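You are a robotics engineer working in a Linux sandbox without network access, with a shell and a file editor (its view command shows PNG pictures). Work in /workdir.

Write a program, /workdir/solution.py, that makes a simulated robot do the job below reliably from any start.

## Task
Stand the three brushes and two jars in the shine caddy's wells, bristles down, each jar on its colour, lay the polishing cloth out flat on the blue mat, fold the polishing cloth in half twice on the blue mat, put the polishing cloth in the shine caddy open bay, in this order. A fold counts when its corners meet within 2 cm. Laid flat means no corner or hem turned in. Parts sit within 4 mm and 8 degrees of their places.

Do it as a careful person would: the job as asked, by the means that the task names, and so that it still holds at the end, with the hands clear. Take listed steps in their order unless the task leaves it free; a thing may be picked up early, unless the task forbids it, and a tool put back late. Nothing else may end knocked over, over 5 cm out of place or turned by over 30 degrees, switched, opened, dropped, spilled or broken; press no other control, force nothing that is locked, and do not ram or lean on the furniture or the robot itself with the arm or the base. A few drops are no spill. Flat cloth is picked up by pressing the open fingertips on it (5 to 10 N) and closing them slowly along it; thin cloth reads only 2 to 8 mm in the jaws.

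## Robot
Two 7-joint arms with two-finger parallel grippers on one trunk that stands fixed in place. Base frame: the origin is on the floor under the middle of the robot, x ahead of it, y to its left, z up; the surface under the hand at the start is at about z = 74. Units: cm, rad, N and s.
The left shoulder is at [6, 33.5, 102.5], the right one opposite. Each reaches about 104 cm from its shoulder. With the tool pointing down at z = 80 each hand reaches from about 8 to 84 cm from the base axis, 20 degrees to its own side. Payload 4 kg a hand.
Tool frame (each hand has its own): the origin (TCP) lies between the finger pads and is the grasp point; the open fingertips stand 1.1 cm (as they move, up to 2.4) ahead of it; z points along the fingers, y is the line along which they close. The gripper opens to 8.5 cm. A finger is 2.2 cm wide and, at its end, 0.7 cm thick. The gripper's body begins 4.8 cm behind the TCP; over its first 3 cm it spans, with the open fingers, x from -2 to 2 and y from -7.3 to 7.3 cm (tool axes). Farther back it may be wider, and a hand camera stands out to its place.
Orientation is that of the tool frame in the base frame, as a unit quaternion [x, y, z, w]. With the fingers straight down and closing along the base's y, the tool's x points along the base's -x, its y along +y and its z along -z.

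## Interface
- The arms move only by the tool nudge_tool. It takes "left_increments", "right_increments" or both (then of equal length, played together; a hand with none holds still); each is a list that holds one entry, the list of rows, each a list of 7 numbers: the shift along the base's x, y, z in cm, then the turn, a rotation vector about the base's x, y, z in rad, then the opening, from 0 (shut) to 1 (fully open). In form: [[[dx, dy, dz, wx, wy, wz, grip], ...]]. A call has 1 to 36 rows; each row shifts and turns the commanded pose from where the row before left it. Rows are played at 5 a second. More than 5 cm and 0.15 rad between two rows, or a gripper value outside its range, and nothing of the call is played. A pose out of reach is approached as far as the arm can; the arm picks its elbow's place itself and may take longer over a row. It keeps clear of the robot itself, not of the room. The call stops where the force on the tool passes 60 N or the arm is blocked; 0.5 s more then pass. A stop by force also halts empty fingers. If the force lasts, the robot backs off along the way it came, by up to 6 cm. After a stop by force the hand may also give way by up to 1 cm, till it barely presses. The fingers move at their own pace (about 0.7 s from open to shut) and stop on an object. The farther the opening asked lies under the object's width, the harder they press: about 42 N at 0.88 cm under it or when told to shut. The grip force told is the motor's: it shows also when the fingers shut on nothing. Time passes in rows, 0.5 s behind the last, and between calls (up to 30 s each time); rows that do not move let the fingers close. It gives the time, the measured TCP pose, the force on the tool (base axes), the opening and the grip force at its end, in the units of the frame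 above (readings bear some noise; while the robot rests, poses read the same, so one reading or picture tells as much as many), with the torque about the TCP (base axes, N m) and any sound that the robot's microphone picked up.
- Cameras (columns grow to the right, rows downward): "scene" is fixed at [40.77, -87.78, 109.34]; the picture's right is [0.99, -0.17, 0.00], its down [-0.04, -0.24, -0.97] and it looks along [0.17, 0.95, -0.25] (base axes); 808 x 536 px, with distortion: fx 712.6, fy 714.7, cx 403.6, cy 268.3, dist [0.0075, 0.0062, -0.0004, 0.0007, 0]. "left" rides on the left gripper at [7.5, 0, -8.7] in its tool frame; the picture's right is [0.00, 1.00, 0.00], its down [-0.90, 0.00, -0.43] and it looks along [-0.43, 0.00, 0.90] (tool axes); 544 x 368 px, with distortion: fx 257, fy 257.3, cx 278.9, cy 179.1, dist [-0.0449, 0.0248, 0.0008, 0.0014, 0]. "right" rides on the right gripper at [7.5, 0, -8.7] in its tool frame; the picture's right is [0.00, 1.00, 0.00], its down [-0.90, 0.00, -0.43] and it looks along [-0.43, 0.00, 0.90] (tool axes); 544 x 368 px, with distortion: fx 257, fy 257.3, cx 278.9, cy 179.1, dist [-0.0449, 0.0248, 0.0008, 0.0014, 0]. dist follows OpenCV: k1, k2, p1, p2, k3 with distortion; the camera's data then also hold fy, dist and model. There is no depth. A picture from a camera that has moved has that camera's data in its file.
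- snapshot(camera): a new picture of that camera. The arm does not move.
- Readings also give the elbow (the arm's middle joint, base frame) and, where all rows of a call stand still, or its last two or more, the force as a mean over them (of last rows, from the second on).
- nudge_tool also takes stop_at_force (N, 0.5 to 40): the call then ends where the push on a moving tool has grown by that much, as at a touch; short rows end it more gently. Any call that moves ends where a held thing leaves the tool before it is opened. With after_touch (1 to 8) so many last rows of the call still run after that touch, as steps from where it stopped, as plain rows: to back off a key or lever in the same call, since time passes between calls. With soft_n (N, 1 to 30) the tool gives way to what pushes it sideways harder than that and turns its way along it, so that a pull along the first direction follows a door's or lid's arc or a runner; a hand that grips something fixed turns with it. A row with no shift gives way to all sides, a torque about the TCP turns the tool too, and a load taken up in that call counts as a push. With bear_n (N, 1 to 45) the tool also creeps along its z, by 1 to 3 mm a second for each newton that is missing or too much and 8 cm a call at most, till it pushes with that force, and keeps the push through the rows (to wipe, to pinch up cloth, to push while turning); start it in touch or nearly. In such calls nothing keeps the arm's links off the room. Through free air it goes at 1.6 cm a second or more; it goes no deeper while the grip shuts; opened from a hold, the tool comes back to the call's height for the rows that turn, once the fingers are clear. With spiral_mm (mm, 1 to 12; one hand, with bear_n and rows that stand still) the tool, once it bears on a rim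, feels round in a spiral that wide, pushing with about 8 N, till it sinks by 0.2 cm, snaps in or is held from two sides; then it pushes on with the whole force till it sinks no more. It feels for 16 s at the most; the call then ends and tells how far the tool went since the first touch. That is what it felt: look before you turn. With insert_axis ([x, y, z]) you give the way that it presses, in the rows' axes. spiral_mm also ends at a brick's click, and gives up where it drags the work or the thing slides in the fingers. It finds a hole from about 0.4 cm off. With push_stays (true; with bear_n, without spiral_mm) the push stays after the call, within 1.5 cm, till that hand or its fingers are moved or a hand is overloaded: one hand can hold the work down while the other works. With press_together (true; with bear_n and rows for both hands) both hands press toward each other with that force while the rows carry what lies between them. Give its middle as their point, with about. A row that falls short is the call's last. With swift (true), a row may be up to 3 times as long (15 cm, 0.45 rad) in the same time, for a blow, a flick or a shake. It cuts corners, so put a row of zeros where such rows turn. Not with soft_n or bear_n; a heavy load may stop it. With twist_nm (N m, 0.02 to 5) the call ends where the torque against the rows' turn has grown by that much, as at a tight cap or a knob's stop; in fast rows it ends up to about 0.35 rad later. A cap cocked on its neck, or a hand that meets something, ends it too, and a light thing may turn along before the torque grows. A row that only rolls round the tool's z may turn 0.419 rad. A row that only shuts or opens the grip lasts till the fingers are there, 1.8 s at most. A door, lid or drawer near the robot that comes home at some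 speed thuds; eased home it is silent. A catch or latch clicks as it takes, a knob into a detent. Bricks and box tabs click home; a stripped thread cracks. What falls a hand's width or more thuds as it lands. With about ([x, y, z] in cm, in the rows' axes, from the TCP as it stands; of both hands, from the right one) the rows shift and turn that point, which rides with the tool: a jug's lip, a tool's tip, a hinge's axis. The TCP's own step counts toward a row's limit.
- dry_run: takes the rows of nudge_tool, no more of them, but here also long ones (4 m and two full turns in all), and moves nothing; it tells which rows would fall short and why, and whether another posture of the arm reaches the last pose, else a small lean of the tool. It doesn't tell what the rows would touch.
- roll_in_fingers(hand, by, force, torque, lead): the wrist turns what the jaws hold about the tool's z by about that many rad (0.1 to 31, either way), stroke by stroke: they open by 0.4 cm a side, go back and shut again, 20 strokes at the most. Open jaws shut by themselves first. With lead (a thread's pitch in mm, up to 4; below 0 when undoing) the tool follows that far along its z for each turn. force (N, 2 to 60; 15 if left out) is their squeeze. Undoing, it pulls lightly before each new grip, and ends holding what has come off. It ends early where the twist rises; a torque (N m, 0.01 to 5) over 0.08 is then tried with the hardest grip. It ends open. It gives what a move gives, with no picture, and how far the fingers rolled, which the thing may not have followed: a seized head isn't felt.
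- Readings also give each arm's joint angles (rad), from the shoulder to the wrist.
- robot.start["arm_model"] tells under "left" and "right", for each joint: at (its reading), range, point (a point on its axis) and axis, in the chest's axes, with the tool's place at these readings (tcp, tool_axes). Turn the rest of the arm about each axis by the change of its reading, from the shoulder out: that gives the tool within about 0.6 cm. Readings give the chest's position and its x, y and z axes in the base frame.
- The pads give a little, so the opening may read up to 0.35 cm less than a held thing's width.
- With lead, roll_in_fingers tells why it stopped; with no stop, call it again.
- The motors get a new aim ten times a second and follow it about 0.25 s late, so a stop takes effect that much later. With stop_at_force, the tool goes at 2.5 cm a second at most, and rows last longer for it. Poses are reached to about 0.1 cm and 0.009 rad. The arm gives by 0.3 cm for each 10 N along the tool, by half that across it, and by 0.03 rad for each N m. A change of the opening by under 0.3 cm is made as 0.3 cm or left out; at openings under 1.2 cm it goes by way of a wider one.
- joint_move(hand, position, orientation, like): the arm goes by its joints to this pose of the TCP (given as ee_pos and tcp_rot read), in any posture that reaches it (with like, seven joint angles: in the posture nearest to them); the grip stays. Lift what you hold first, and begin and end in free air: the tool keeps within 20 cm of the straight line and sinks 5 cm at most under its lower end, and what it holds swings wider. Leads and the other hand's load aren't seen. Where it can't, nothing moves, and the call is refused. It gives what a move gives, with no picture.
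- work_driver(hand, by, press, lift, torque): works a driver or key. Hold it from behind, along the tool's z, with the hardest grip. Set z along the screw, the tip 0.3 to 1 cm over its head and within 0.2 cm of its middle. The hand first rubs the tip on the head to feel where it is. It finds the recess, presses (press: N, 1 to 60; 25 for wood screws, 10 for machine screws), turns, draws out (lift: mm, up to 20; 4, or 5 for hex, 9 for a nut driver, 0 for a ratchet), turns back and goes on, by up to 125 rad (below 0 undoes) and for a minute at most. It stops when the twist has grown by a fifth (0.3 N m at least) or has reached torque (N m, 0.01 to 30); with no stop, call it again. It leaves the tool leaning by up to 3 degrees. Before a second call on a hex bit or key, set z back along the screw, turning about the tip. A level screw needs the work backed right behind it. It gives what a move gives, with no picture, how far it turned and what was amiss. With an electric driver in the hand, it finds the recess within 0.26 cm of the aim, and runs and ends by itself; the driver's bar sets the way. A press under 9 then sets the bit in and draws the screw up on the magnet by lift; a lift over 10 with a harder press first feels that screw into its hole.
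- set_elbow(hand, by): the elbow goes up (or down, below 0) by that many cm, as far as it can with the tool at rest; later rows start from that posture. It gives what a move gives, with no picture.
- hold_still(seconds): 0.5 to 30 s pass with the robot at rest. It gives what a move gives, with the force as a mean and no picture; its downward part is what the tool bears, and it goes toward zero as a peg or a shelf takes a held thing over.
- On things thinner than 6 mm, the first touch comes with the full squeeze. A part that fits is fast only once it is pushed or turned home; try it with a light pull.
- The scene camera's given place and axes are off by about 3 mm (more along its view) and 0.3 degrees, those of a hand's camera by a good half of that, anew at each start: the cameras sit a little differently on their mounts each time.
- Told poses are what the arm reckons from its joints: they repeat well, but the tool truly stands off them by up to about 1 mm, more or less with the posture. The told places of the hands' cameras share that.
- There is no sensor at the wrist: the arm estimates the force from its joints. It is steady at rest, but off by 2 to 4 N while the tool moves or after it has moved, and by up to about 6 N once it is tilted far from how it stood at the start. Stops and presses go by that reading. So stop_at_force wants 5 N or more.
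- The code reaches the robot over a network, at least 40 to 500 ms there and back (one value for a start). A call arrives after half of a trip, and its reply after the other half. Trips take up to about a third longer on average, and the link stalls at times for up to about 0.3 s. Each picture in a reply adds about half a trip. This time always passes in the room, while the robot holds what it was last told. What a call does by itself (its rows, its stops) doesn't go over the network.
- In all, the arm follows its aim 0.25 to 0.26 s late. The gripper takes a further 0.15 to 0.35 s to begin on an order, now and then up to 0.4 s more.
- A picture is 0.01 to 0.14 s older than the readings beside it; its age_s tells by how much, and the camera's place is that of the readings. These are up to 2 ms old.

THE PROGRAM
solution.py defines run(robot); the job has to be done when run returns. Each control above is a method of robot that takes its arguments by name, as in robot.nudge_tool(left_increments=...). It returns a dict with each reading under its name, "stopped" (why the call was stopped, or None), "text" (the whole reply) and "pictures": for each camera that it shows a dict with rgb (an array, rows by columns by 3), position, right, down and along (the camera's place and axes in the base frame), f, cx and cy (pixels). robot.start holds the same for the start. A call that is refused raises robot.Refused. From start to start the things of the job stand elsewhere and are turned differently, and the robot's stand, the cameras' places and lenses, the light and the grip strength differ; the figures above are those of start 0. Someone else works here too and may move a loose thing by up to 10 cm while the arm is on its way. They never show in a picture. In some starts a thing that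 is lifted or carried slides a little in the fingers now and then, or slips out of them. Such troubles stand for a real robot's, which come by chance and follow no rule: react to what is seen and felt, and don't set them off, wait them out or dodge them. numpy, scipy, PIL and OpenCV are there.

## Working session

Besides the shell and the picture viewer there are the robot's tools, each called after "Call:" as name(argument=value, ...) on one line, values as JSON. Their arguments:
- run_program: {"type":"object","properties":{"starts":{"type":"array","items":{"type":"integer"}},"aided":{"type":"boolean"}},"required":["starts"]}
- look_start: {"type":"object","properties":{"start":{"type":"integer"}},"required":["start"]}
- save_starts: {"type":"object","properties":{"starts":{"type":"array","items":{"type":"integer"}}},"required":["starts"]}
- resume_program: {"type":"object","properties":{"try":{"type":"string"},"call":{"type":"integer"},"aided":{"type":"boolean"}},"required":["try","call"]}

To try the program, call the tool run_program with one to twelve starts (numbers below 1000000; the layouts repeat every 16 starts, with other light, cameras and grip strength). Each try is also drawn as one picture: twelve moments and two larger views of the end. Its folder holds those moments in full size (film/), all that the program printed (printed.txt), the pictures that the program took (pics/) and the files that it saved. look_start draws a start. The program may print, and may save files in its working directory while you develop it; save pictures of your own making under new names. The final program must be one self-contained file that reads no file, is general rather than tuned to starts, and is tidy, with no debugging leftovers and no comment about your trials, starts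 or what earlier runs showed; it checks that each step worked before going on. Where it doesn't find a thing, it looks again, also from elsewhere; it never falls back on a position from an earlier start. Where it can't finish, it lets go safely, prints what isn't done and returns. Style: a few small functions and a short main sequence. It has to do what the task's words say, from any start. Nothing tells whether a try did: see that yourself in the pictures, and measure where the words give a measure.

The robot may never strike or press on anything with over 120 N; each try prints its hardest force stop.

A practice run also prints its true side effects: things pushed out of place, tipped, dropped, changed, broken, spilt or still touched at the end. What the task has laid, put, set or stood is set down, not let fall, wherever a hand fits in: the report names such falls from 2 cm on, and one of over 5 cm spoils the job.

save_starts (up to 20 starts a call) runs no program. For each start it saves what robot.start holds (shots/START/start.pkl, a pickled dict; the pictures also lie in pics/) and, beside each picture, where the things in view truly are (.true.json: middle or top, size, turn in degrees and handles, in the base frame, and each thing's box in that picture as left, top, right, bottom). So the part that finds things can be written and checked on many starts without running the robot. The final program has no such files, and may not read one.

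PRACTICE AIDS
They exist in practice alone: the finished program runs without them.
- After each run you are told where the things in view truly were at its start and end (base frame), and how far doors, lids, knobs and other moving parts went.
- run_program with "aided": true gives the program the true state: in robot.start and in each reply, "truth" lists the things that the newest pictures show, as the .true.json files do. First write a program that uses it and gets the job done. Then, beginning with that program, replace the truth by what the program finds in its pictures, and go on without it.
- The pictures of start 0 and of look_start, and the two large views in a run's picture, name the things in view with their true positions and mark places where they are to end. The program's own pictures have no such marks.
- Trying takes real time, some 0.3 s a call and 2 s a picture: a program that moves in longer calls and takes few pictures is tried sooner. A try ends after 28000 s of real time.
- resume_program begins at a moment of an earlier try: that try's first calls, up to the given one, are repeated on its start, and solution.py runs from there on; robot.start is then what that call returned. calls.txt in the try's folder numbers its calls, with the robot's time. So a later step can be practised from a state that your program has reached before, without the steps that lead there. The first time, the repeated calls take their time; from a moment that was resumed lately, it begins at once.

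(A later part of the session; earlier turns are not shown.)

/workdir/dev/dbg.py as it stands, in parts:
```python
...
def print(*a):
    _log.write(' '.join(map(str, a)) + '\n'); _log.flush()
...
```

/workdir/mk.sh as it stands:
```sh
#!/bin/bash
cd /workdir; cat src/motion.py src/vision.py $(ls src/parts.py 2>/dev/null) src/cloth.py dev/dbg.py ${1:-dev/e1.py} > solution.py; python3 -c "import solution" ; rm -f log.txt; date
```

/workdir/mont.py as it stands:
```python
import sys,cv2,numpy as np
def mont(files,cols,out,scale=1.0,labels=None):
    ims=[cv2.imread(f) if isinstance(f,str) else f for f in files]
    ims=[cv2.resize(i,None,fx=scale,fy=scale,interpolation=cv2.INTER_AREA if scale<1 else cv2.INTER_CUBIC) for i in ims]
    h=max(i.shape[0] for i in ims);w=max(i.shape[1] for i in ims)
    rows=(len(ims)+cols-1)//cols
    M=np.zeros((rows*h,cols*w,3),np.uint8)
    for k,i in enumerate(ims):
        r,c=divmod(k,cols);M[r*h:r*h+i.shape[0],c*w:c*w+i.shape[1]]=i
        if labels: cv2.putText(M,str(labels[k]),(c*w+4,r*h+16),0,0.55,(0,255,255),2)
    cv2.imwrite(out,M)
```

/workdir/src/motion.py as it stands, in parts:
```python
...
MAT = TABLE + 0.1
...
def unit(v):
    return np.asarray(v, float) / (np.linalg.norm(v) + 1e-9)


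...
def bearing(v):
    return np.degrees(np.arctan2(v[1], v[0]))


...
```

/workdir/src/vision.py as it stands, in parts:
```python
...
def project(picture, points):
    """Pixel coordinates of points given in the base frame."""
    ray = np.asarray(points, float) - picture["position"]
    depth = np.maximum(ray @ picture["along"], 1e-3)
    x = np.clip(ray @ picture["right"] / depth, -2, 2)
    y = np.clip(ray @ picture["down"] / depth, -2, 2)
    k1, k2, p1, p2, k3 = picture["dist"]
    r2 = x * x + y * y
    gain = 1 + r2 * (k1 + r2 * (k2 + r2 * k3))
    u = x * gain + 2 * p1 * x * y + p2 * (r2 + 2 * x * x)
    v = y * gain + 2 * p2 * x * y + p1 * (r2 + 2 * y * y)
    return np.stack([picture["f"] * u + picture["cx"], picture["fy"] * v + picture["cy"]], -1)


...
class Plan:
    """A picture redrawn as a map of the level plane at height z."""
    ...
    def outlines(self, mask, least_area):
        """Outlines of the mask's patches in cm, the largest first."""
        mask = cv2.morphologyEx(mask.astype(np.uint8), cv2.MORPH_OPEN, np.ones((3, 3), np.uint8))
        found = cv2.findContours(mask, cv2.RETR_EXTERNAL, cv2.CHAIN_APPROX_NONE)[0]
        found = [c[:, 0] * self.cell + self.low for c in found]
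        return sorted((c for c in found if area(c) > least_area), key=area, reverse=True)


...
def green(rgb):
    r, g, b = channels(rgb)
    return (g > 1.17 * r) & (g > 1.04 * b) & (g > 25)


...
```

View /workdir/v/a.png

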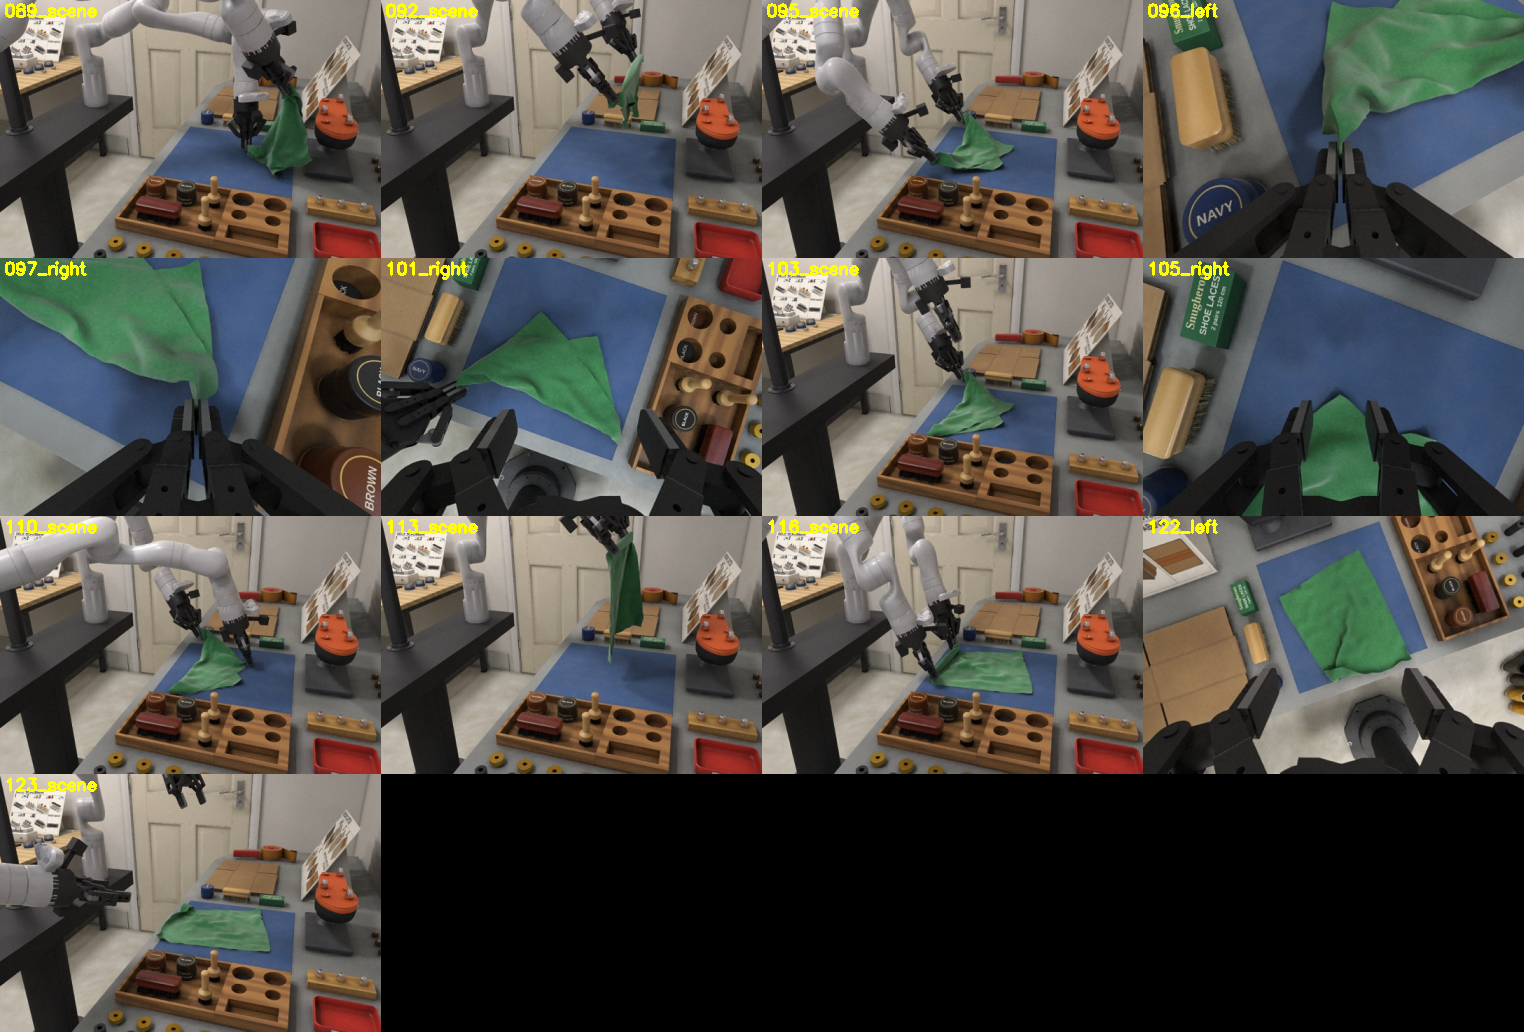

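```bash
cd /workdir && tail -12 runs/009_start3/log.txt | cut -c1-260; tail -8 runs/009_start12/log.txt | cut -c1-260; ls runs/009_start3/pics | grep png | tail -6; ls runs/009_start12/pics | grep png | tail -6;  ls runs/009_start4/pics | grep png | tail -8; python3 -c "
from mont import *
import glob
f=sorted(glob.glob('runs/009_start3/pics/*.png'))[-4:]+sorted(glob.glob('runs/009_start12/pics/*.png'))[-4:]+sorted(glob.glob('runs/009_start4/pics/*.png'))[-4:]
mont([cv2.resize(cv2.imread(x),(544,368),interpolation=cv2.INTER_AREA) for x in f],4,'v/a.png',0.75,[x[9:] for x in f])"
```

```text
[49] t=88.9/235 l p=[60.79, 19.27, 100.16] a=[-14, 28, 1] f=[0.6, -0.7, -2.2] gap=8.53 gf=0.1
[50] snap left
[51] snap scene
## tip [77.3 11.3] left {'r': (2, 1.7)} [[56.6, 30.3, 74.2], [77.5, 10.6, 74.6], [55.7, -1.4, 78.2], [76.1, 20.4, 74.2]] open 0.44 top 80.2 edges [28.7 25.1 30.1 21.9]
[52] t=91.9/245 l p=[75.89, 11.68, 85.43] a=[-8, 6, 1] f=[0.9, -1.0, 1.6] gap=3.97 gf=0.1
[53] snap left
   tip [77.3 11.3] [-0.99  0.14] refined (array([77.3, 10.8]), array([-0.98,  0.21])) [-8.  6.  0.]
[54] t=93.8/251 l p=[75.98, 11.23, 77.32] a=[-8, 6, 1] f=[1.8, -1.9, -1.6] gap=3.97 gf=0.2
[55] t=95.5/255 STOP l p=[75.97, 11.26, 76.61] a=[-8, 6, 1] f=[0.2, -0.6, 0.9] gap=4.0 gf=0.2
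   touch 0.29
[56] t=97.0/260 l p=[75.84, 11.21, 76.82] a=[-8, 6, 1] f=[0.7, -0.7, -0.9] gap=0.0 gf=28.2
## FAILED P4
[38] t=77.6/173 l p=[75.12, 4.35, 85.51] a=[-6, 10, 0] f=[-0.2, 0.6, -0.1] gap=3.95 gf=0.0
[39] snap left
   tip [76.6  4. ] [-0.99  0.1 ] refined (array([76.5,  3.6]), array([-0.98,  0.21])) [-6. 10. -0.]
[40] t=80.1/179 l p=[75.1, 4.16, 77.47] a=[-6, 10, 0] f=[0.5, 0.7, -1.3] gap=3.95 gf=0.1
[41] t=82.0/183 STOP l p=[75.08, 4.19, 76.82] a=[-6, 10, 0] f=[0.7, 0.9, 0.2] gap=3.95 gf=0.5
   touch 0.45
[42] t=83.7/188 l p=[75.07, 4.18, 77.03] a=[-6, 10, 0] f=[1.0, 0.5, -0.7] gap=0.0 gf=0.2
## FAILED P4
056_scene.png
057_left.png
058_right.png
063_left.png
064_scene.png
066_left.png
039_scene.png
040_left.png
041_right.png
046_left.png
047_scene.png
049_left.png
089_right.png
090_scene.png
092_right.png
097_scene.png
100_scene.png
104_scene.png
110_left.png
111_scene.png
```

View /workdir/v/a.png

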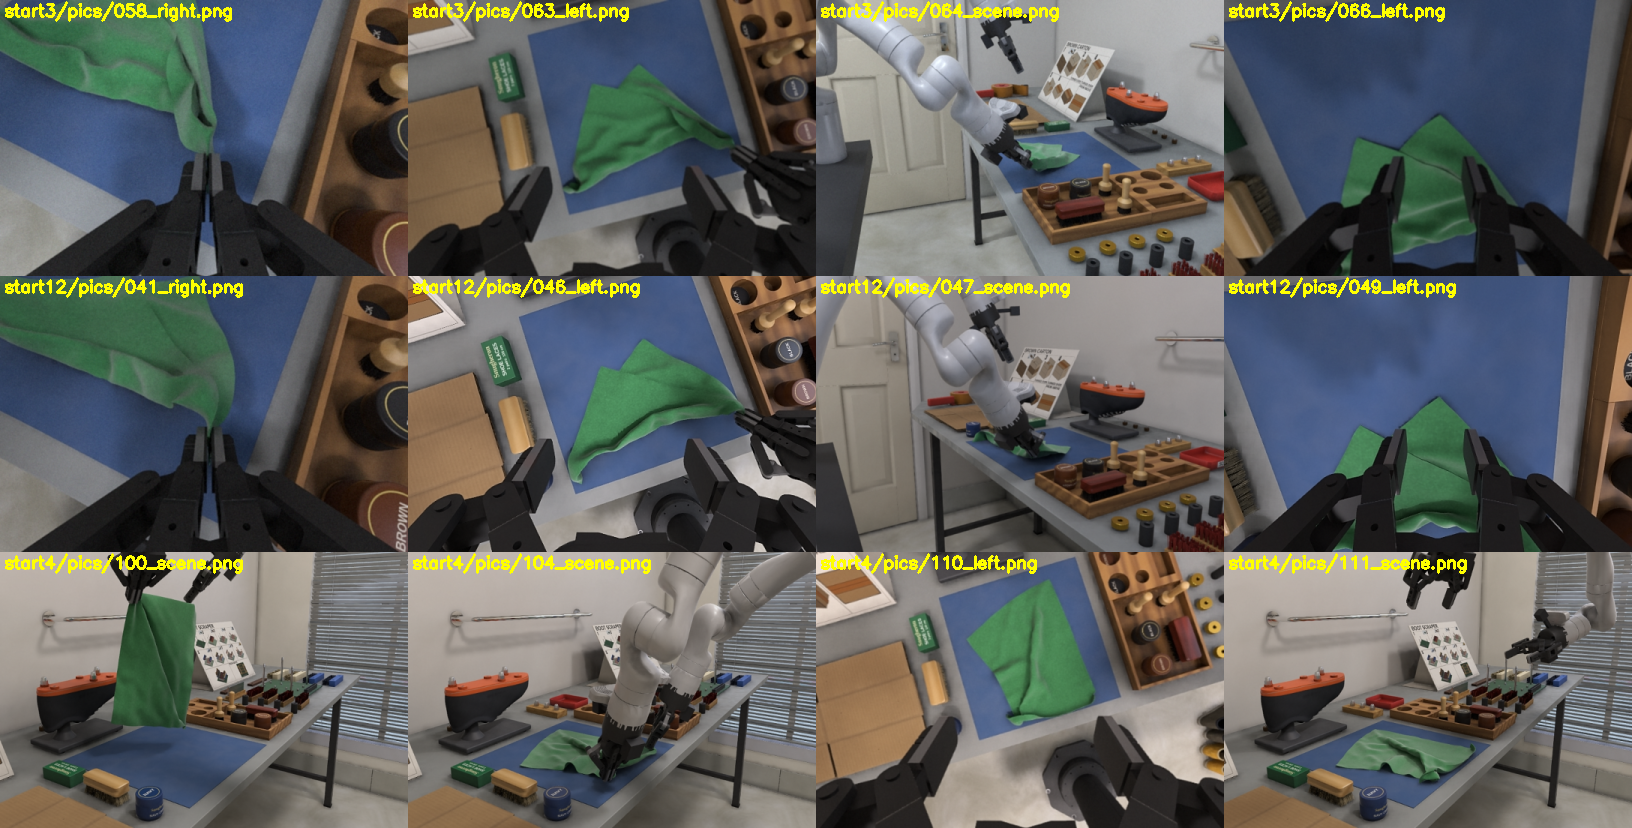

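```bash
cd /workdir && for r in runs/009*; do echo $r; grep -B1 -A1 touch $r/log.txt | grep -v '^--' | paste - - - | sed -E 's/t=[0-9./]+//g; s/p=\[[0-9.]+, [-0-9.]+, /z=[/g' | cut -c1-220; done
```

```text
runs/009_start12
[10]  STOP l z=[76.7] a=[-32, 0, 0] f=[-0.9, 1.1, 0.0] gap=4.09 gf=0.1	   touch 0.49	[11]  l z=[76.91] a=[-32, 0, 0] f=[-0.7, 0.6, -0.6] gap=0.67 gf=2.0
[22]  STOP r z=[76.5] a=[36, 3, 0] f=[-1.5, 0.6, -0.5] gap=4.0 gf=0.1	   touch 0.23	[23]  r z=[76.73] a=[36, 3, 0] f=[-0.6, 0.2, -0.8] gap=0.25 gf=38.1
[41]  STOP l z=[76.82] a=[-6, 10, 0] f=[0.7, 0.9, 0.2] gap=3.95 gf=0.5	   touch 0.45	[42]  l z=[77.03] a=[-6, 10, 0] f=[1.0, 0.5, -0.7] gap=0.0 gf=0.2
runs/009_start14
[10]  STOP l z=[76.55] a=[-18, 17, 0] f=[1.4, 0.0, -0.3] gap=4.0 gf=0.3	   touch 0.11	[11]  l z=[76.75] a=[-18, 17, 0] f=[1.9, 0.4, -1.1] gap=0.29 gf=34.8
[25]  STOP r z=[76.64] a=[28, 8, 0] f=[0.0, -0.3, 0.5] gap=4.0 gf=0.0	   touch 0.3	[26]  r z=[76.87] a=[28, 8, 0] f=[0.9, -0.1, 1.3] gap=0.43 gf=3.7
[41]  STOP l z=[76.66] a=[-30, 2, 0] f=[1.1, 0.5, -2.0] gap=4.04 gf=0.4	   touch 0.41	[42]  l z=[76.88] a=[-30, 2, 0] f=[1.4, 1.0, -1.6] gap=0.96 gf=2.2
[57]  STOP r z=[76.71] a=[30, 9, 0] f=[0.0, 0.8, 1.0] gap=4.0 gf=0.1	   touch 0.35	[58]  r z=[76.95] a=[30, 9, 0] f=[1.3, 1.5, -0.1] gap=0.96 gf=2.1
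[73]  STOP l z=[76.5] a=[-26, 2, 0] f=[-1.8, 1.9, -0.5] gap=4.08 gf=0.3	   touch 0.25	[74]  l z=[76.71] a=[-26, 2, 0] f=[-1.4, 2.1, -0.1] gap=0.43 gf=9.9
[89]  STOP r z=[76.6] a=[40, 5, 0] f=[0.0, -0.5, 0.8] gap=4.04 gf=0.0	   touch 0.3	[90]  r z=[76.79] a=[40, 5, 0] f=[2.2, -0.7, 1.3] gap=0.36 gf=8.2
[105]  STOP l z=[76.54] a=[-62, 15, 0] f=[-0.9, 1.2, -3.5] gap=4.04 gf=0.1	   touch 0.12	[106]  l z=[76.7] a=[-62, 15, 0] f=[-0.2, 1.4, -4.1] gap=0.24 gf=34.5
runs/009_start2
[10]  STOP l z=[76.39] a=[10, 4, 0] f=[0.1, 0.3, 1.6] gap=3.99 gf=0.1	   touch 0.11	[11]  l z=[76.57] a=[10, 4, 0] f=[-0.9, 0.7, 1.2] gap=0.99 gf=2.4
[25]  STOP r z=[76.83] a=[30, 22, 0] f=[0.5, 0.4, 1.3] gap=3.96 gf=0.1	   touch 0.36	[26]  r z=[77.04] a=[30, 22, 0] f=[0.2, 0.2, 1.5] gap=0.26 gf=4.5
[38]  STOP l z=[76.36] a=[-28, 0, 0] f=[-0.7, 2.0, 1.3] gap=4.03 gf=0.4	   touch 0.15	[39]  l z=[76.59] a=[-28, 0, 0] f=[-1.0, 1.3, 0.5] gap=0.23 gf=35.0
[52]  STOP r z=[76.58] a=[62, 13, 0] f=[-2.8, 0.5, 1.7] gap=4.09 gf=0.7	   touch 0.17	[53]  r z=[76.87] a=[62, 13, 0] f=[-1.3, 1.4, 2.1] gap=0.26 gf=4.1
[69]  STOP l z=[76.34] a=[-60, 8, 0] f=[0.2, 1.1, 2.0] gap=3.99 gf=0.3	   touch -0.0	[70]  l z=[76.57] a=[-60, 8, 0] f=[0.0, 1.2, -0.3] gap=0.23 gf=35.6
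[88]  STOP r z=[76.76] a=[20, 21, 0] f=[0.5, 0.4, 1.1] gap=3.96 gf=0.0	   touch 0.29	[89]  r z=[76.96] a=[20, 21, 0] f=[-0.8, -0.1, 0.8] gap=0.23 gf=9.2
runs/009_start3
[10]  STOP l z=[76.36] a=[-52, 0, 0] f=[-0.5, -1.4, -0.1] gap=4.03 gf=0.1	   touch 0.15	[11]  l z=[76.55] a=[-52, 0, 0] f=[-0.5, -1.4, -0.1] gap=0.17 gf=34.9
[22]  STOP r z=[76.59] a=[16, 10, 0] f=[0.7, 0.3, 1.7] gap=3.97 gf=0.6	   touch 0.22	[23]  r z=[76.8] a=[16, 10, 0] f=[1.7, 0.2, -0.1] gap=0.2 gf=34.8
[36]  STOP l z=[76.35] a=[-18, 0, 0] f=[3.0, -1.4, 0.2] gap=4.03 gf=0.0	   touch 0.14	[37]  l z=[76.59] a=[-18, 0, 0] f=[2.7, -1.5, -1.2] gap=0.29 gf=34.9
[55]  STOP l z=[76.61] a=[-8, 6, 1] f=[0.2, -0.6, 0.9] gap=4.0 gf=0.2	   touch 0.29	[56]  l z=[76.82] a=[-8, 6, 1] f=[0.7, -0.7, -0.9] gap=0.0 gf=28.2
runs/009_start4
[10]  STOP l z=[76.4] a=[-58, 0, 0] f=[1.2, 1.4, 1.5] gap=3.95 gf=0.0	   touch 0.19	[11]  l z=[76.61] a=[-58, 0, 0] f=[2.7, 1.7, -0.6] gap=0.13 gf=26.8
[22]  STOP r z=[76.66] a=[0, 19, 0] f=[-0.9, 0.1, 1.8] gap=4.0 gf=0.3	   touch 0.2	[23]  r z=[76.88] a=[0, 19, 0] f=[-1.1, -0.4, 0.6] gap=0.31 gf=6.4
[39]  STOP l z=[76.4] a=[-8, 0, 0] f=[1.3, 2.7, 0.7] gap=4.03 gf=0.1	   touch 0.19	[40]  l z=[76.6] a=[-8, 0, 0] f=[1.2, 1.9, -0.3] gap=0.29 gf=26.5
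[56]  STOP r z=[76.59] a=[10, 14, -1] f=[-1.4, 1.2, 0.4] gap=4.0 gf=0.0	   touch 0.17	[57]  r z=[76.86] a=[10, 14, -1] f=[-1.1, 1.3, -0.5] gap=0.21 gf=26.6
[75]  STOP r z=[76.63] a=[22, 35, 0] f=[-3.5, 0.0, 1.3] gap=4.03 gf=0.5	   touch 0.17	[76]  r z=[76.77] a=[22, 35, 0] f=[-2.1, 0.4, 1.2] gap=0.13 gf=27.4
runs/009_start5
[10]  STOP l z=[76.77] a=[20, 19, 0] f=[0.0, -0.3, 0.8] gap=3.44 gf=2.5	   touch 0.31	[11]  l z=[76.9] a=[20, 19, 0] f=[0.2, -1.1, 0.0] gap=0.32 gf=13.2
[22]  STOP r z=[76.59] a=[34, 0, 0] f=[2.2, 0.9, 2.2] gap=4.04 gf=0.4	   touch 0.38	[23]  r z=[76.75] a=[34, 0, 0] f=[3.3, 0.8, 0.7] gap=0.12 gf=0.1
[36]  STOP l z=[76.73] a=[-24, 5, 0] f=[0.6, -0.8, 0.8] gap=4.0 gf=0.0	   touch 0.43	[37]  l z=[76.9] a=[-24, 5, 0] f=[0.9, -1.0, 0.0] gap=0.2 gf=37.8
[55]  STOP r z=[76.57] a=[10, 52, 0] f=[-1.1, -0.9, 0.6] gap=4.08 gf=0.4	   touch 0.3	[56]  r z=[76.69] a=[10, 52, 0] f=[0.5, -0.5, 0.7] gap=0.2 gf=37.4
```

```bash
cd /workdir && for r in runs/009*; do echo $r; grep -A2 touch $r/log.txt | grep -v '^--' | paste - - - | sed -E 's/t=[0-9./]+//g; s/p=\[[^]]*\]//g; s/f=\[[^]]*\]//g' | cut -c1-200; done; python3 -c "
from mont import *
import glob
f=[x for x in sorted(glob.glob('runs/009_start14/pics/*.png')) if 'scene' not in x][2:22]
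mont([cv2.resize(cv2.imread(x),(544,368),interpolation=cv2.INTER_AREA) for x in f],5,'v/a.png',0.62,[x[22:] for x in f])"
```

```text
runs/009_start12
   touch 0.49	[11]  l  a=[-32, 0, 0]  gap=0.67 gf=2.0	[12]  l  a=[-45, 45, 0]  gap=0.2 gf=37.5 r  a=[60, 72, 0]  gap=8.51 gf=0.0
   touch 0.23	[23]  r  a=[36, 3, 0]  gap=0.25 gf=38.1	[24] snap scene
   touch 0.45	[42]  l  a=[-6, 10, 0]  gap=0.0 gf=0.2	## FAILED P4
runs/009_start14
   touch 0.11	[11]  l  a=[-18, 17, 0]  gap=0.29 gf=34.8	[12]  l  a=[-45, 45, 0]  gap=0.29 gf=35.0 r  a=[60, 72, 0]  gap=8.52 gf=0.1
   touch 0.3	[26]  r  a=[28, 8, 0]  gap=0.43 gf=3.7	[27] snap scene
   touch 0.41	[42]  l  a=[-30, 2, 0]  gap=0.96 gf=2.2	[43] snap scene
   touch 0.35	[58]  r  a=[30, 9, 0]  gap=0.96 gf=2.1	[59] snap scene
   touch 0.25	[74]  l  a=[-26, 2, 0]  gap=0.43 gf=9.9	[75] snap scene
   touch 0.3	[90]  r  a=[40, 5, 0]  gap=0.36 gf=8.2	[91] snap scene
   touch 0.12	[106]  l  a=[-62, 15, 0]  gap=0.24 gf=34.5	[107] snap scene
runs/009_start2
   touch 0.11	[11]  l  a=[10, 4, 0]  gap=0.99 gf=2.4	[12]  l  a=[-45, 45, 0]  gap=0.26 gf=8.7 r  a=[60, 72, 0]  gap=8.51 gf=0.1
   touch 0.36	[26]  r  a=[30, 22, 0]  gap=0.26 gf=4.5	[27] snap scene
   touch 0.15	[39]  l  a=[-28, 0, 0]  gap=0.23 gf=35.0	[40] snap scene
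   touch 0.17	[53]  r  a=[62, 13, 0]  gap=0.26 gf=4.1	[54] snap scene
   touch -0.0	[70]  l  a=[-60, 8, 0]  gap=0.23 gf=35.6	[71] snap scene
   touch 0.29	[89]  r  a=[20, 21, 0]  gap=0.23 gf=9.2	[90] snap scene
runs/009_start3
   touch 0.15	[11]  l  a=[-52, 0, 0]  gap=0.17 gf=34.9	[12]  l  a=[-46, 45, 0]  gap=0.17 gf=34.6 r  a=[60, 72, 0]  gap=8.53 gf=0.0
   touch 0.22	[23]  r  a=[16, 10, 0]  gap=0.2 gf=34.8	[24] snap scene
   touch 0.14	[37]  l  a=[-18, 0, 0]  gap=0.29 gf=34.9	[38] snap scene
   touch 0.29	[56]  l  a=[-8, 6, 1]  gap=0.0 gf=28.2	## FAILED P4
runs/009_start4
   touch 0.19	[11]  l  a=[-58, 0, 0]  gap=0.13 gf=26.8	[12]  l  a=[-45, 45, 0]  gap=0.13 gf=26.7 r  a=[60, 72, 0]  gap=8.53 gf=0.1
   touch 0.2	[23]  r  a=[0, 19, 0]  gap=0.31 gf=6.4	[24] snap scene
   touch 0.19	[40]  l  a=[-8, 0, 0]  gap=0.29 gf=26.5	[41] snap scene
   touch 0.17	[57]  r  a=[10, 14, -1]  gap=0.21 gf=26.6	[58] snap scene
   touch 0.17	[76]  r  a=[22, 35, 0]  gap=0.13 gf=27.4	[77] snap scene
runs/009_start5
   touch 0.31	[11]  l  a=[20, 19, 0]  gap=0.32 gf=13.2	[12]  l  a=[-45, 45, 0]  gap=0.32 gf=17.9 r  a=[60, 72, 0]  gap=8.52 gf=0.1
   touch 0.38	[23]  r  a=[34, 0, 0]  gap=0.12 gf=0.1	[24] snap scene
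   touch 0.43	[37]  l  a=[-24, 5, 0]  gap=0.2 gf=37.8	[38] snap scene
   touch 0.3	[56]  r  a=[10, 52, 0]  gap=0.2 gf=37.4	[57] snap scene
```

View /workdir/v/a.png

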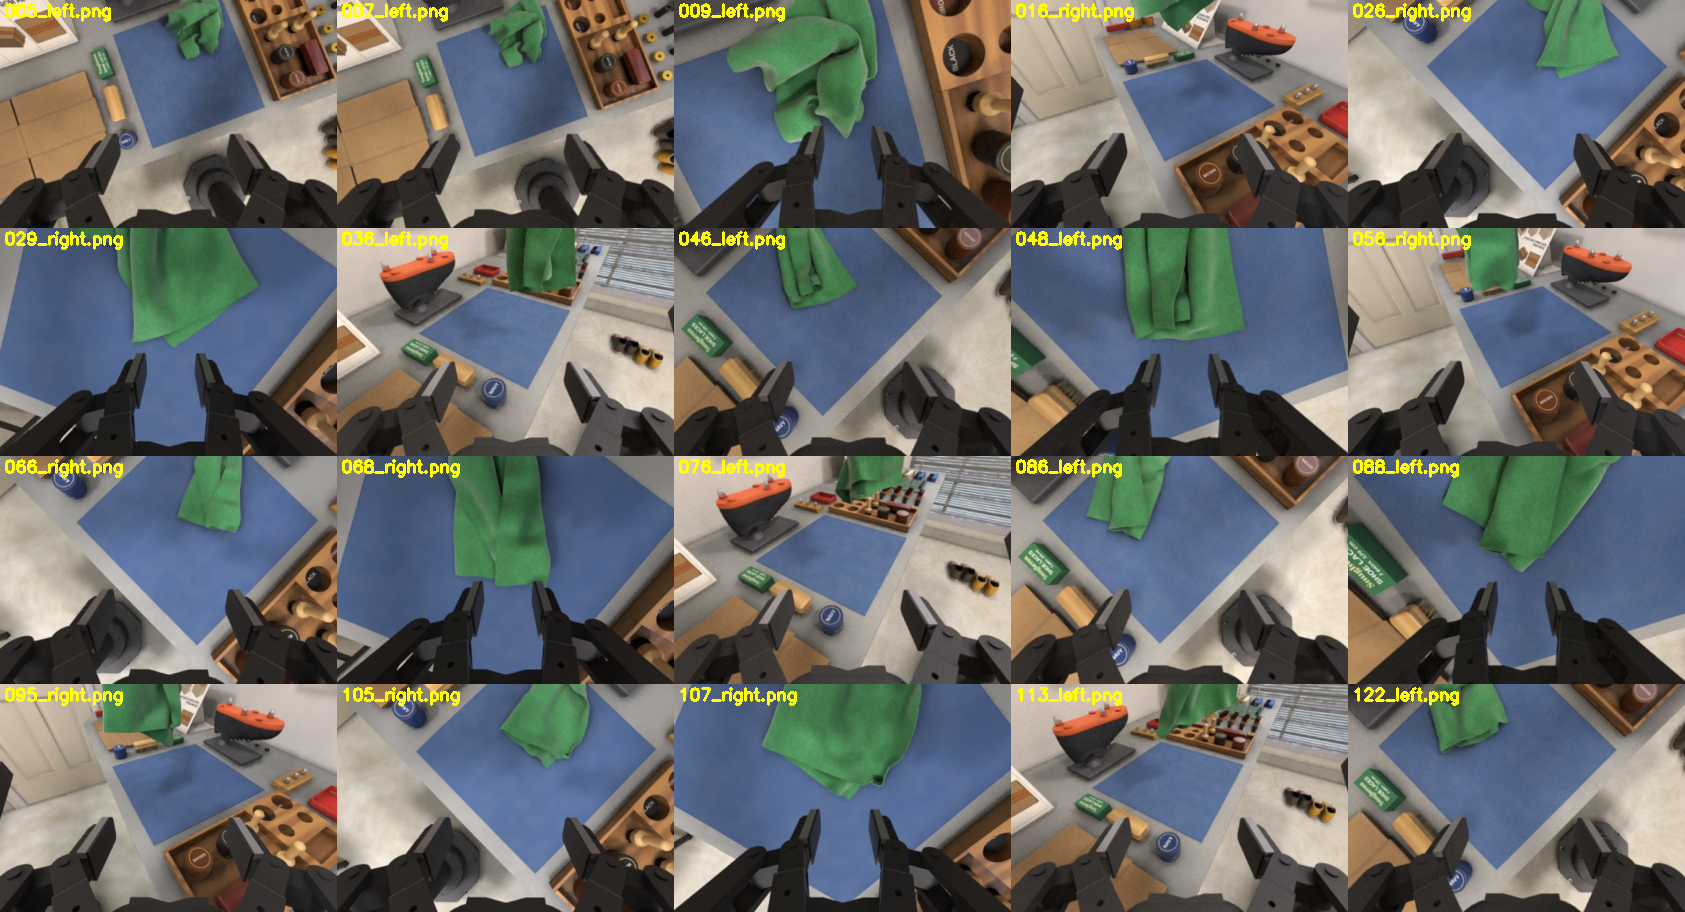

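```bash
cd /workdir && cat runs/009_start14/pics/046_left.json | head -c 900; echo; cat > dev/load.py <<'E'
import json,cv2,numpy as np
def load(f):
    f=f[:-4] if f.endswith('.png') else f
    d=json.load(open(f+'.json'))
    p={k:(np.array(v,float) if isinstance(v,list) else v) for k,v in d.items() if not isinstance(v,(dict,str))}
    p['rgb']=cv2.imread(f+'.png')[...,::-1].copy()
    return p
E
cat > dev/t_corner.py <<'E'
import sys,glob; sys.path[:0]=['.','dev']
exec(open('src/motion.py').read()+open('src/vision.py').read())
from load import *; from mont import *
def corners(plan, outline):
    shade = np.log(cv2.GaussianBlur(plan.rgb[..., 1].astype(np.float32) + 10, (0, 0), 0.13 / plan.cell))
    lines = np.hypot(*np.gradient(shade, plan.cell))
    lines[cv2.erode(green(plan.rgb).astype(np.uint8), np.ones((9, 9), np.uint8)) == 0] = 0
    polygon = cv2.approxPolyDP(outline.astype(np.float32), 0.4, True)[:, 0].astype(float)
    found = []
    for before, tip, after in zip(np.roll(polygon, 1, 0), polygon, np.roll(polygon, -1, 0)):
        a, b = before - tip, after - tip
        angle = (bearing(b) - bearing(a)) % 360
        if angle < 130:
            near = np.linalg.norm(plan.xy - tip, axis=2) < 4
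            side = min(np.linalg.norm(a), np.linalg.norm(b), 7)
            e=np.sort(lines[near])[-15]
            found.append((side - abs(angle - 90) / 8 - 10 * e, tip, unit(unit(a) + unit(b)), e))
    return sorted(found, key=lambda c: -c[0])
YM={2:3,3:13,4:13,5:3,12:8,14:3}
ims=[];lab=[]
for s in YM:
    L=open(f'runs/009_start{s}/log.txt').read()
    for f in sorted(glob.glob(f'runs/009_start{s}/pics/*.png')):
        if 'scene' in f or '000_' in f or '005_' in f: continue
        p=load(f)
        if p['along'][2]>-0.95 or p['position'][2]<100: continue
        mat=np.array([70.8,YM[s]])
        plan=Plan(p,MAT+0.2,mat-[22,22],mat+[24,20.5])
        o=plan.outlines(green(plan.rgb),8)
        if not o: continue
        im=plan.rgb[...,::-1].copy()
        for k,c in enumerate(corners(plan,o[0])[:4]):
            q=((c[1]-plan.low)/plan.cell).astype(int)
            cv2.circle(im,tuple(map(int,q)),5,(0,0,255) if k==0 else (255,255,255),2)
            cv2.putText(im,f'{c[0]:.1f}/{c[3]:.2f}',(int(q[0])-40,int(q[1])-10),0,0.55,(0,255,255),2)
        ims.append(im);lab.append(f[14:-4].replace('/pics',''))
print(len(ims))
mont(ims[:28],7,'v/a.png',0.58,lab)
E
python3 dev/t_corner.py
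```

```text
{"position": [58.97, 6.88, 107.33], "right": [-0.7062, -0.708, -0.0046], "down": [-0.7071, 0.7058, -0.0439], "along": [0.0343, -0.0278, -0.999], "f": 257.0, "cx": 278.9, "cy": 179.1, "fy": 257.3, "dist": [-0.0449, 0.0248, 0.0008, 0.0014, 0], "model": "radial", "age_s": 0.071}
32
```

View /workdir/v/a.png

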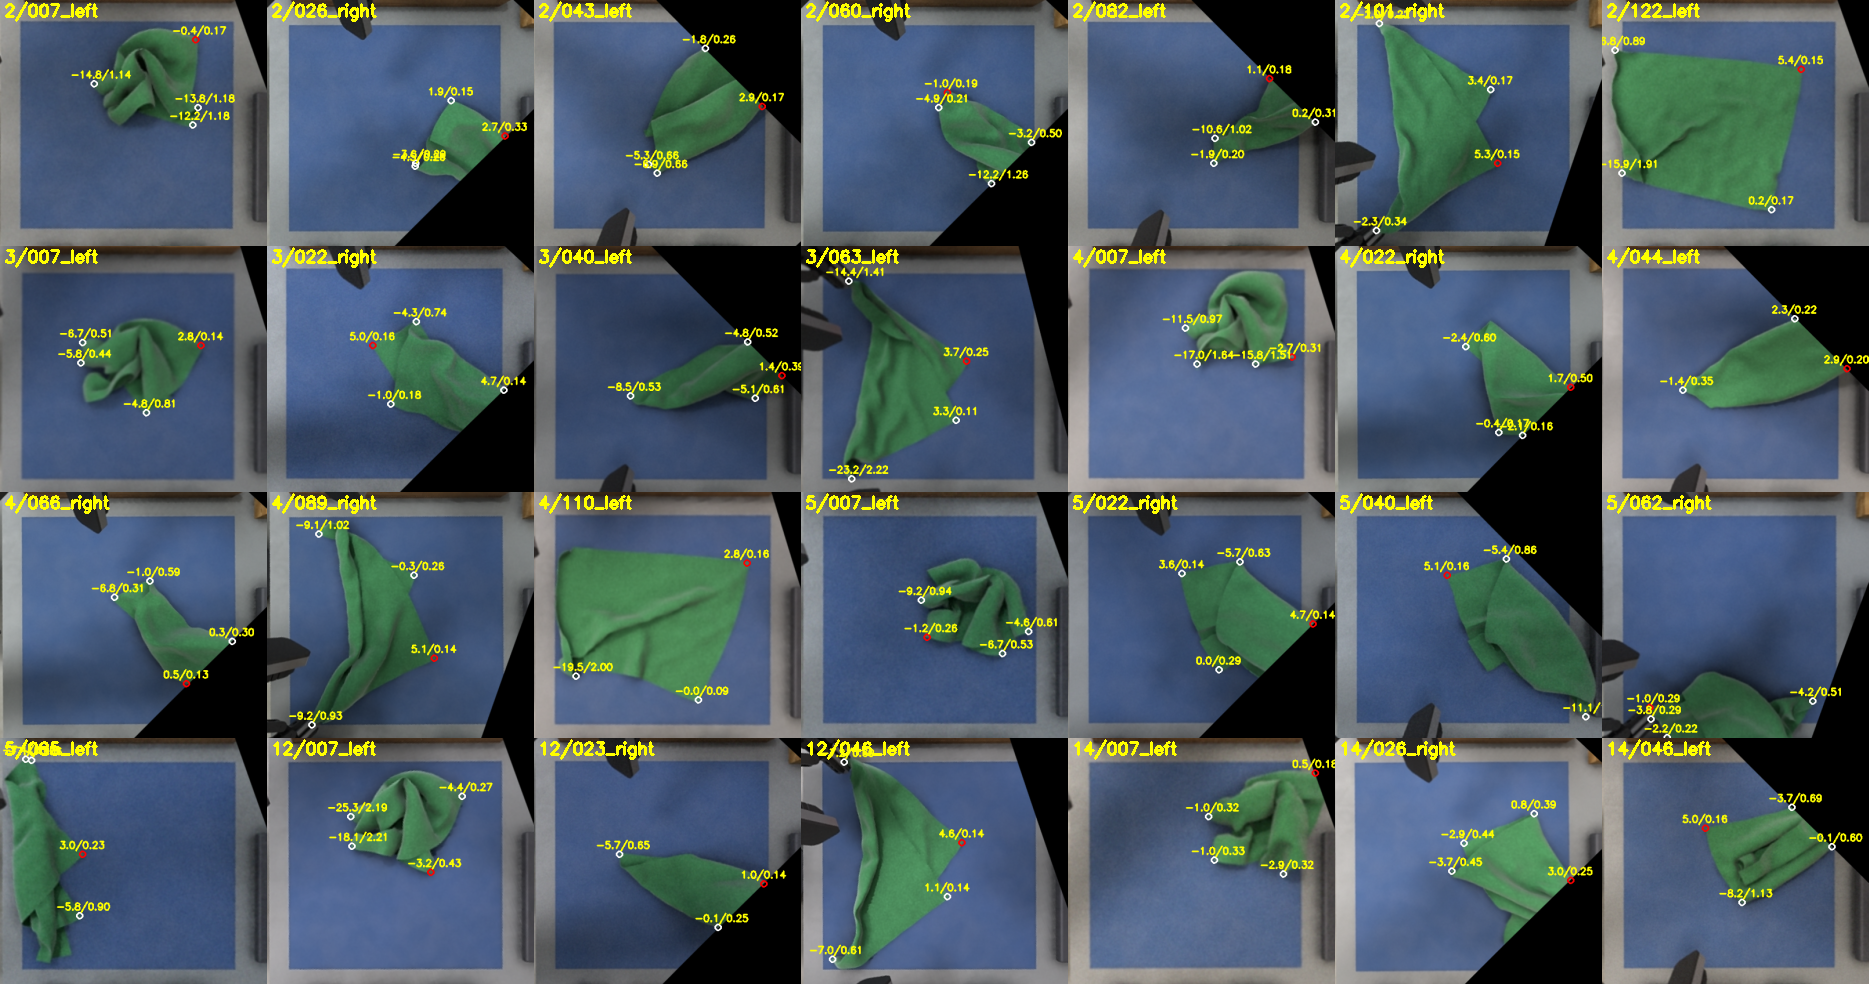

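```bash
cd /workdir && python3 - <<'E'
import json,glob
for s in range(16):
    seen={}
    for f in sorted(glob.glob(f'shots/{s}/pics/*.true.json')):
        d=json.load(open(f))
        d=d if isinstance(d,list) else d.get('things',d)
        for t in d:
            if t['name']=='polishing cloth': seen=t
    print(s,{k:v for k,v in seen.items() if k not in('name','box')})
E
```

```text
0 {'centre': [77.4, 1.1, 76.0], 'corners': [[68.4, -2.6, 74.2], [86.9, -5.3, 74.9], [86.4, 10.6, 74.4], [69.3, 7.5, 74.2]], 'top_z': 80.0, 'own_corners': [[69.3, 7.5, 74.2], [68.4, -2.6, 74.2], [84.4, -0.2, 74.3], [81.9, 13.2, 74.5]], 'lies_open': 0.34}
1 {'centre': [77.4, 1.1, 76.0], 'corners': [[68.4, -2.7, 74.2], [86.9, -5.3, 74.9], [86.4, 10.6, 74.4], [69.3, 7.5, 74.2]], 'top_z': 80.0, 'own_corners': [[69.3, 7.5, 74.2], [68.4, -2.7, 74.2], [84.4, -0.3, 74.3], [81.9, 13.1, 74.5]], 'lies_open': 0.34}
2 {'centre': [73.6, -4.6, 76.1], 'corners': [[68.8, -9.4, 76.8], [81.9, -12.0, 75.0], [82.2, 3.2, 74.3], [68.4, 2.4, 74.8]], 'top_z': 80.7, 'own_corners': [[69.5, 3.0, 74.6], [65.0, -3.8, 74.2], [78.8, -6.6, 74.2], [82.2, 3.2, 74.3]], 'lies_open': 0.26}
3 {'centre': [71.5, 10.3, 76.3], 'corners': [[62.8, 7.3, 74.3], [82.9, 7.8, 75.4], [73.8, 19.6, 74.5], [63.5, 17.4, 75.4]], 'top_z': 81.1, 'own_corners': [[63.7, 17.2, 74.2], [62.8, 7.3, 74.3], [78.8, 11.3, 74.2], [73.8, 19.6, 74.5]], 'lies_open': 0.27}
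4 {'centre': [77.2, 4.6, 76.1], 'corners': [[84.4, -3.6, 74.3], [86.7, 10.8, 76.1], [70.2, 12.6, 77.3], [74.4, -1.9, 74.6]], 'top_z': 80.7, 'own_corners': [[70.2, 12.6, 77.3], [68.8, 5.5, 74.2], [83.0, 1.4, 74.2], [86.7, 10.8, 76.1]], 'lies_open': 0.25}
5 {'centre': [78.4, 0.7, 76.0], 'corners': [[70.1, -5.3, 75.1], [87.5, 0.8, 74.2], [83.3, 9.1, 75.0], [69.9, 6.0, 74.2]], 'top_z': 80.1, 'own_corners': [[69.9, 6.0, 74.2], [72.1, -4.4, 74.2], [86.4, 5.6, 74.2], [83.3, 9.1, 75.0]], 'lies_open': 0.27}
6 {'centre': [78.0, -0.4, 76.1], 'corners': [[78.0, -7.2, 75.9], [89.5, -2.9, 75.1], [81.8, 10.4, 74.4], [69.2, 3.6, 76.4]], 'top_z': 80.4, 'own_corners': [[69.5, 4.5, 75.7], [70.6, -4.5, 74.2], [84.8, 0.9, 74.2], [81.8, 10.4, 74.4]], 'lies_open': 0.26}
7 {'centre': [77.8, -0.6, 76.2], 'corners': [[77.9, -7.7, 75.9], [88.6, -1.4, 75.4], [78.9, 10.3, 74.6], [69.3, 5.1, 74.2]], 'top_z': 80.0, 'own_corners': [[69.3, 5.1, 74.2], [70.1, -4.4, 74.2], [84.0, 1.8, 74.2], [78.9, 10.3, 74.6]], 'lies_open': 0.27}
8 {'centre': [79.1, 1.2, 75.9], 'corners': [[76.5, -6.1, 76.0], [90.0, -3.7, 75.2], [85.0, 12.5, 74.4], [69.7, 7.3, 76.1]], 'top_z': 80.3, 'own_corners': [[70.7, 7.0, 74.2], [70.1, -1.2, 74.4], [86.1, 0.7, 74.2], [85.0, 12.5, 74.4]], 'lies_open': 0.33}
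9 {'centre': [73.9, 4.0, 76.1], 'corners': [[72.2, -2.8, 74.9], [83.8, -1.5, 74.4], [76.9, 14.6, 74.2], [67.6, 11.8, 75.0]], 'top_z': 80.0, 'own_corners': [[68.5, 11.6, 74.2], [65.8, 1.8, 74.2], [81.5, 3.1, 74.2], [76.9, 14.6, 74.2]], 'lies_open': 0.28}
10 {'centre': [73.0, -5.8, 76.2], 'corners': [[70.4, -12.9, 75.5], [82.7, -9.5, 74.7], [79.8, 2.5, 74.8], [64.5, -0.6, 74.4]], 'top_z': 79.8, 'own_corners': [[64.5, -0.6, 74.4], [64.6, -7.0, 74.2], [78.0, -5.2, 74.2], [79.8, 2.5, 74.8]], 'lies_open': 0.25}
11 {'centre': [78.1, -6.7, 76.0], 'corners': [[86.3, -14.5, 75.3], [84.1, 0.9, 74.3], [71.3, 0.2, 75.5], [69.3, -7.6, 74.5]], 'top_z': 80.0, 'own_corners': [[73.6, 1.4, 74.2], [69.3, -7.6, 74.5], [84.9, -9.7, 74.2], [84.1, 0.9, 74.3]], 'lies_open': 0.24}
12 {'centre': [71.8, 0.0, 76.1], 'corners': [[70.2, -7.0, 75.4], [81.7, -4.4, 74.2], [77.1, 9.5, 74.7], [63.2, 4.9, 74.2]], 'top_z': 79.4, 'own_corners': [[63.2, 4.9, 74.2], [62.9, -0.8, 74.2], [78.3, -0.5, 74.4], [77.1, 9.5, 74.7]], 'lies_open': 0.27}
13 {'centre': [80.2, -0.4, 76.3], 'corners': [[74.9, -5.3, 77.7], [91.2, -4.9, 75.3], [84.7, 10.0, 74.2], [71.9, 5.7, 75.8]], 'top_z': 81.0, 'own_corners': [[72.9, 5.5, 74.2], [72.4, -3.8, 74.2], [89.0, -1.2, 74.4], [84.7, 10.0, 74.2]], 'lies_open': 0.29}
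14 {'centre': [82.4, -5.2, 76.0], 'corners': [[74.8, -8.2, 74.5], [92.7, -12.7, 74.1], [85.6, 5.3, 75.2], [74.2, 2.5, 75.4]], 'top_z': 79.8, 'own_corners': [[74.1, 2.2, 74.2], [73.9, -7.5, 74.2], [92.7, -7.5, 74.2], [85.6, 5.3, 75.2]], 'lies_open': 0.31}
15 {'centre': [78.5, 10.7, 76.2], 'corners': [[87.9, 4.3, 75.0], [86.9, 18.0, 74.9], [72.7, 20.0, 74.2], [74.5, 4.8, 76.7]], 'top_z': 79.9, 'own_corners': [[72.7, 20.0, 74.2], [69.5, 11.9, 74.2], [85.2, 9.8, 74.2], [86.9, 18.0, 74.9]], 'lies_open': 0.27}
```

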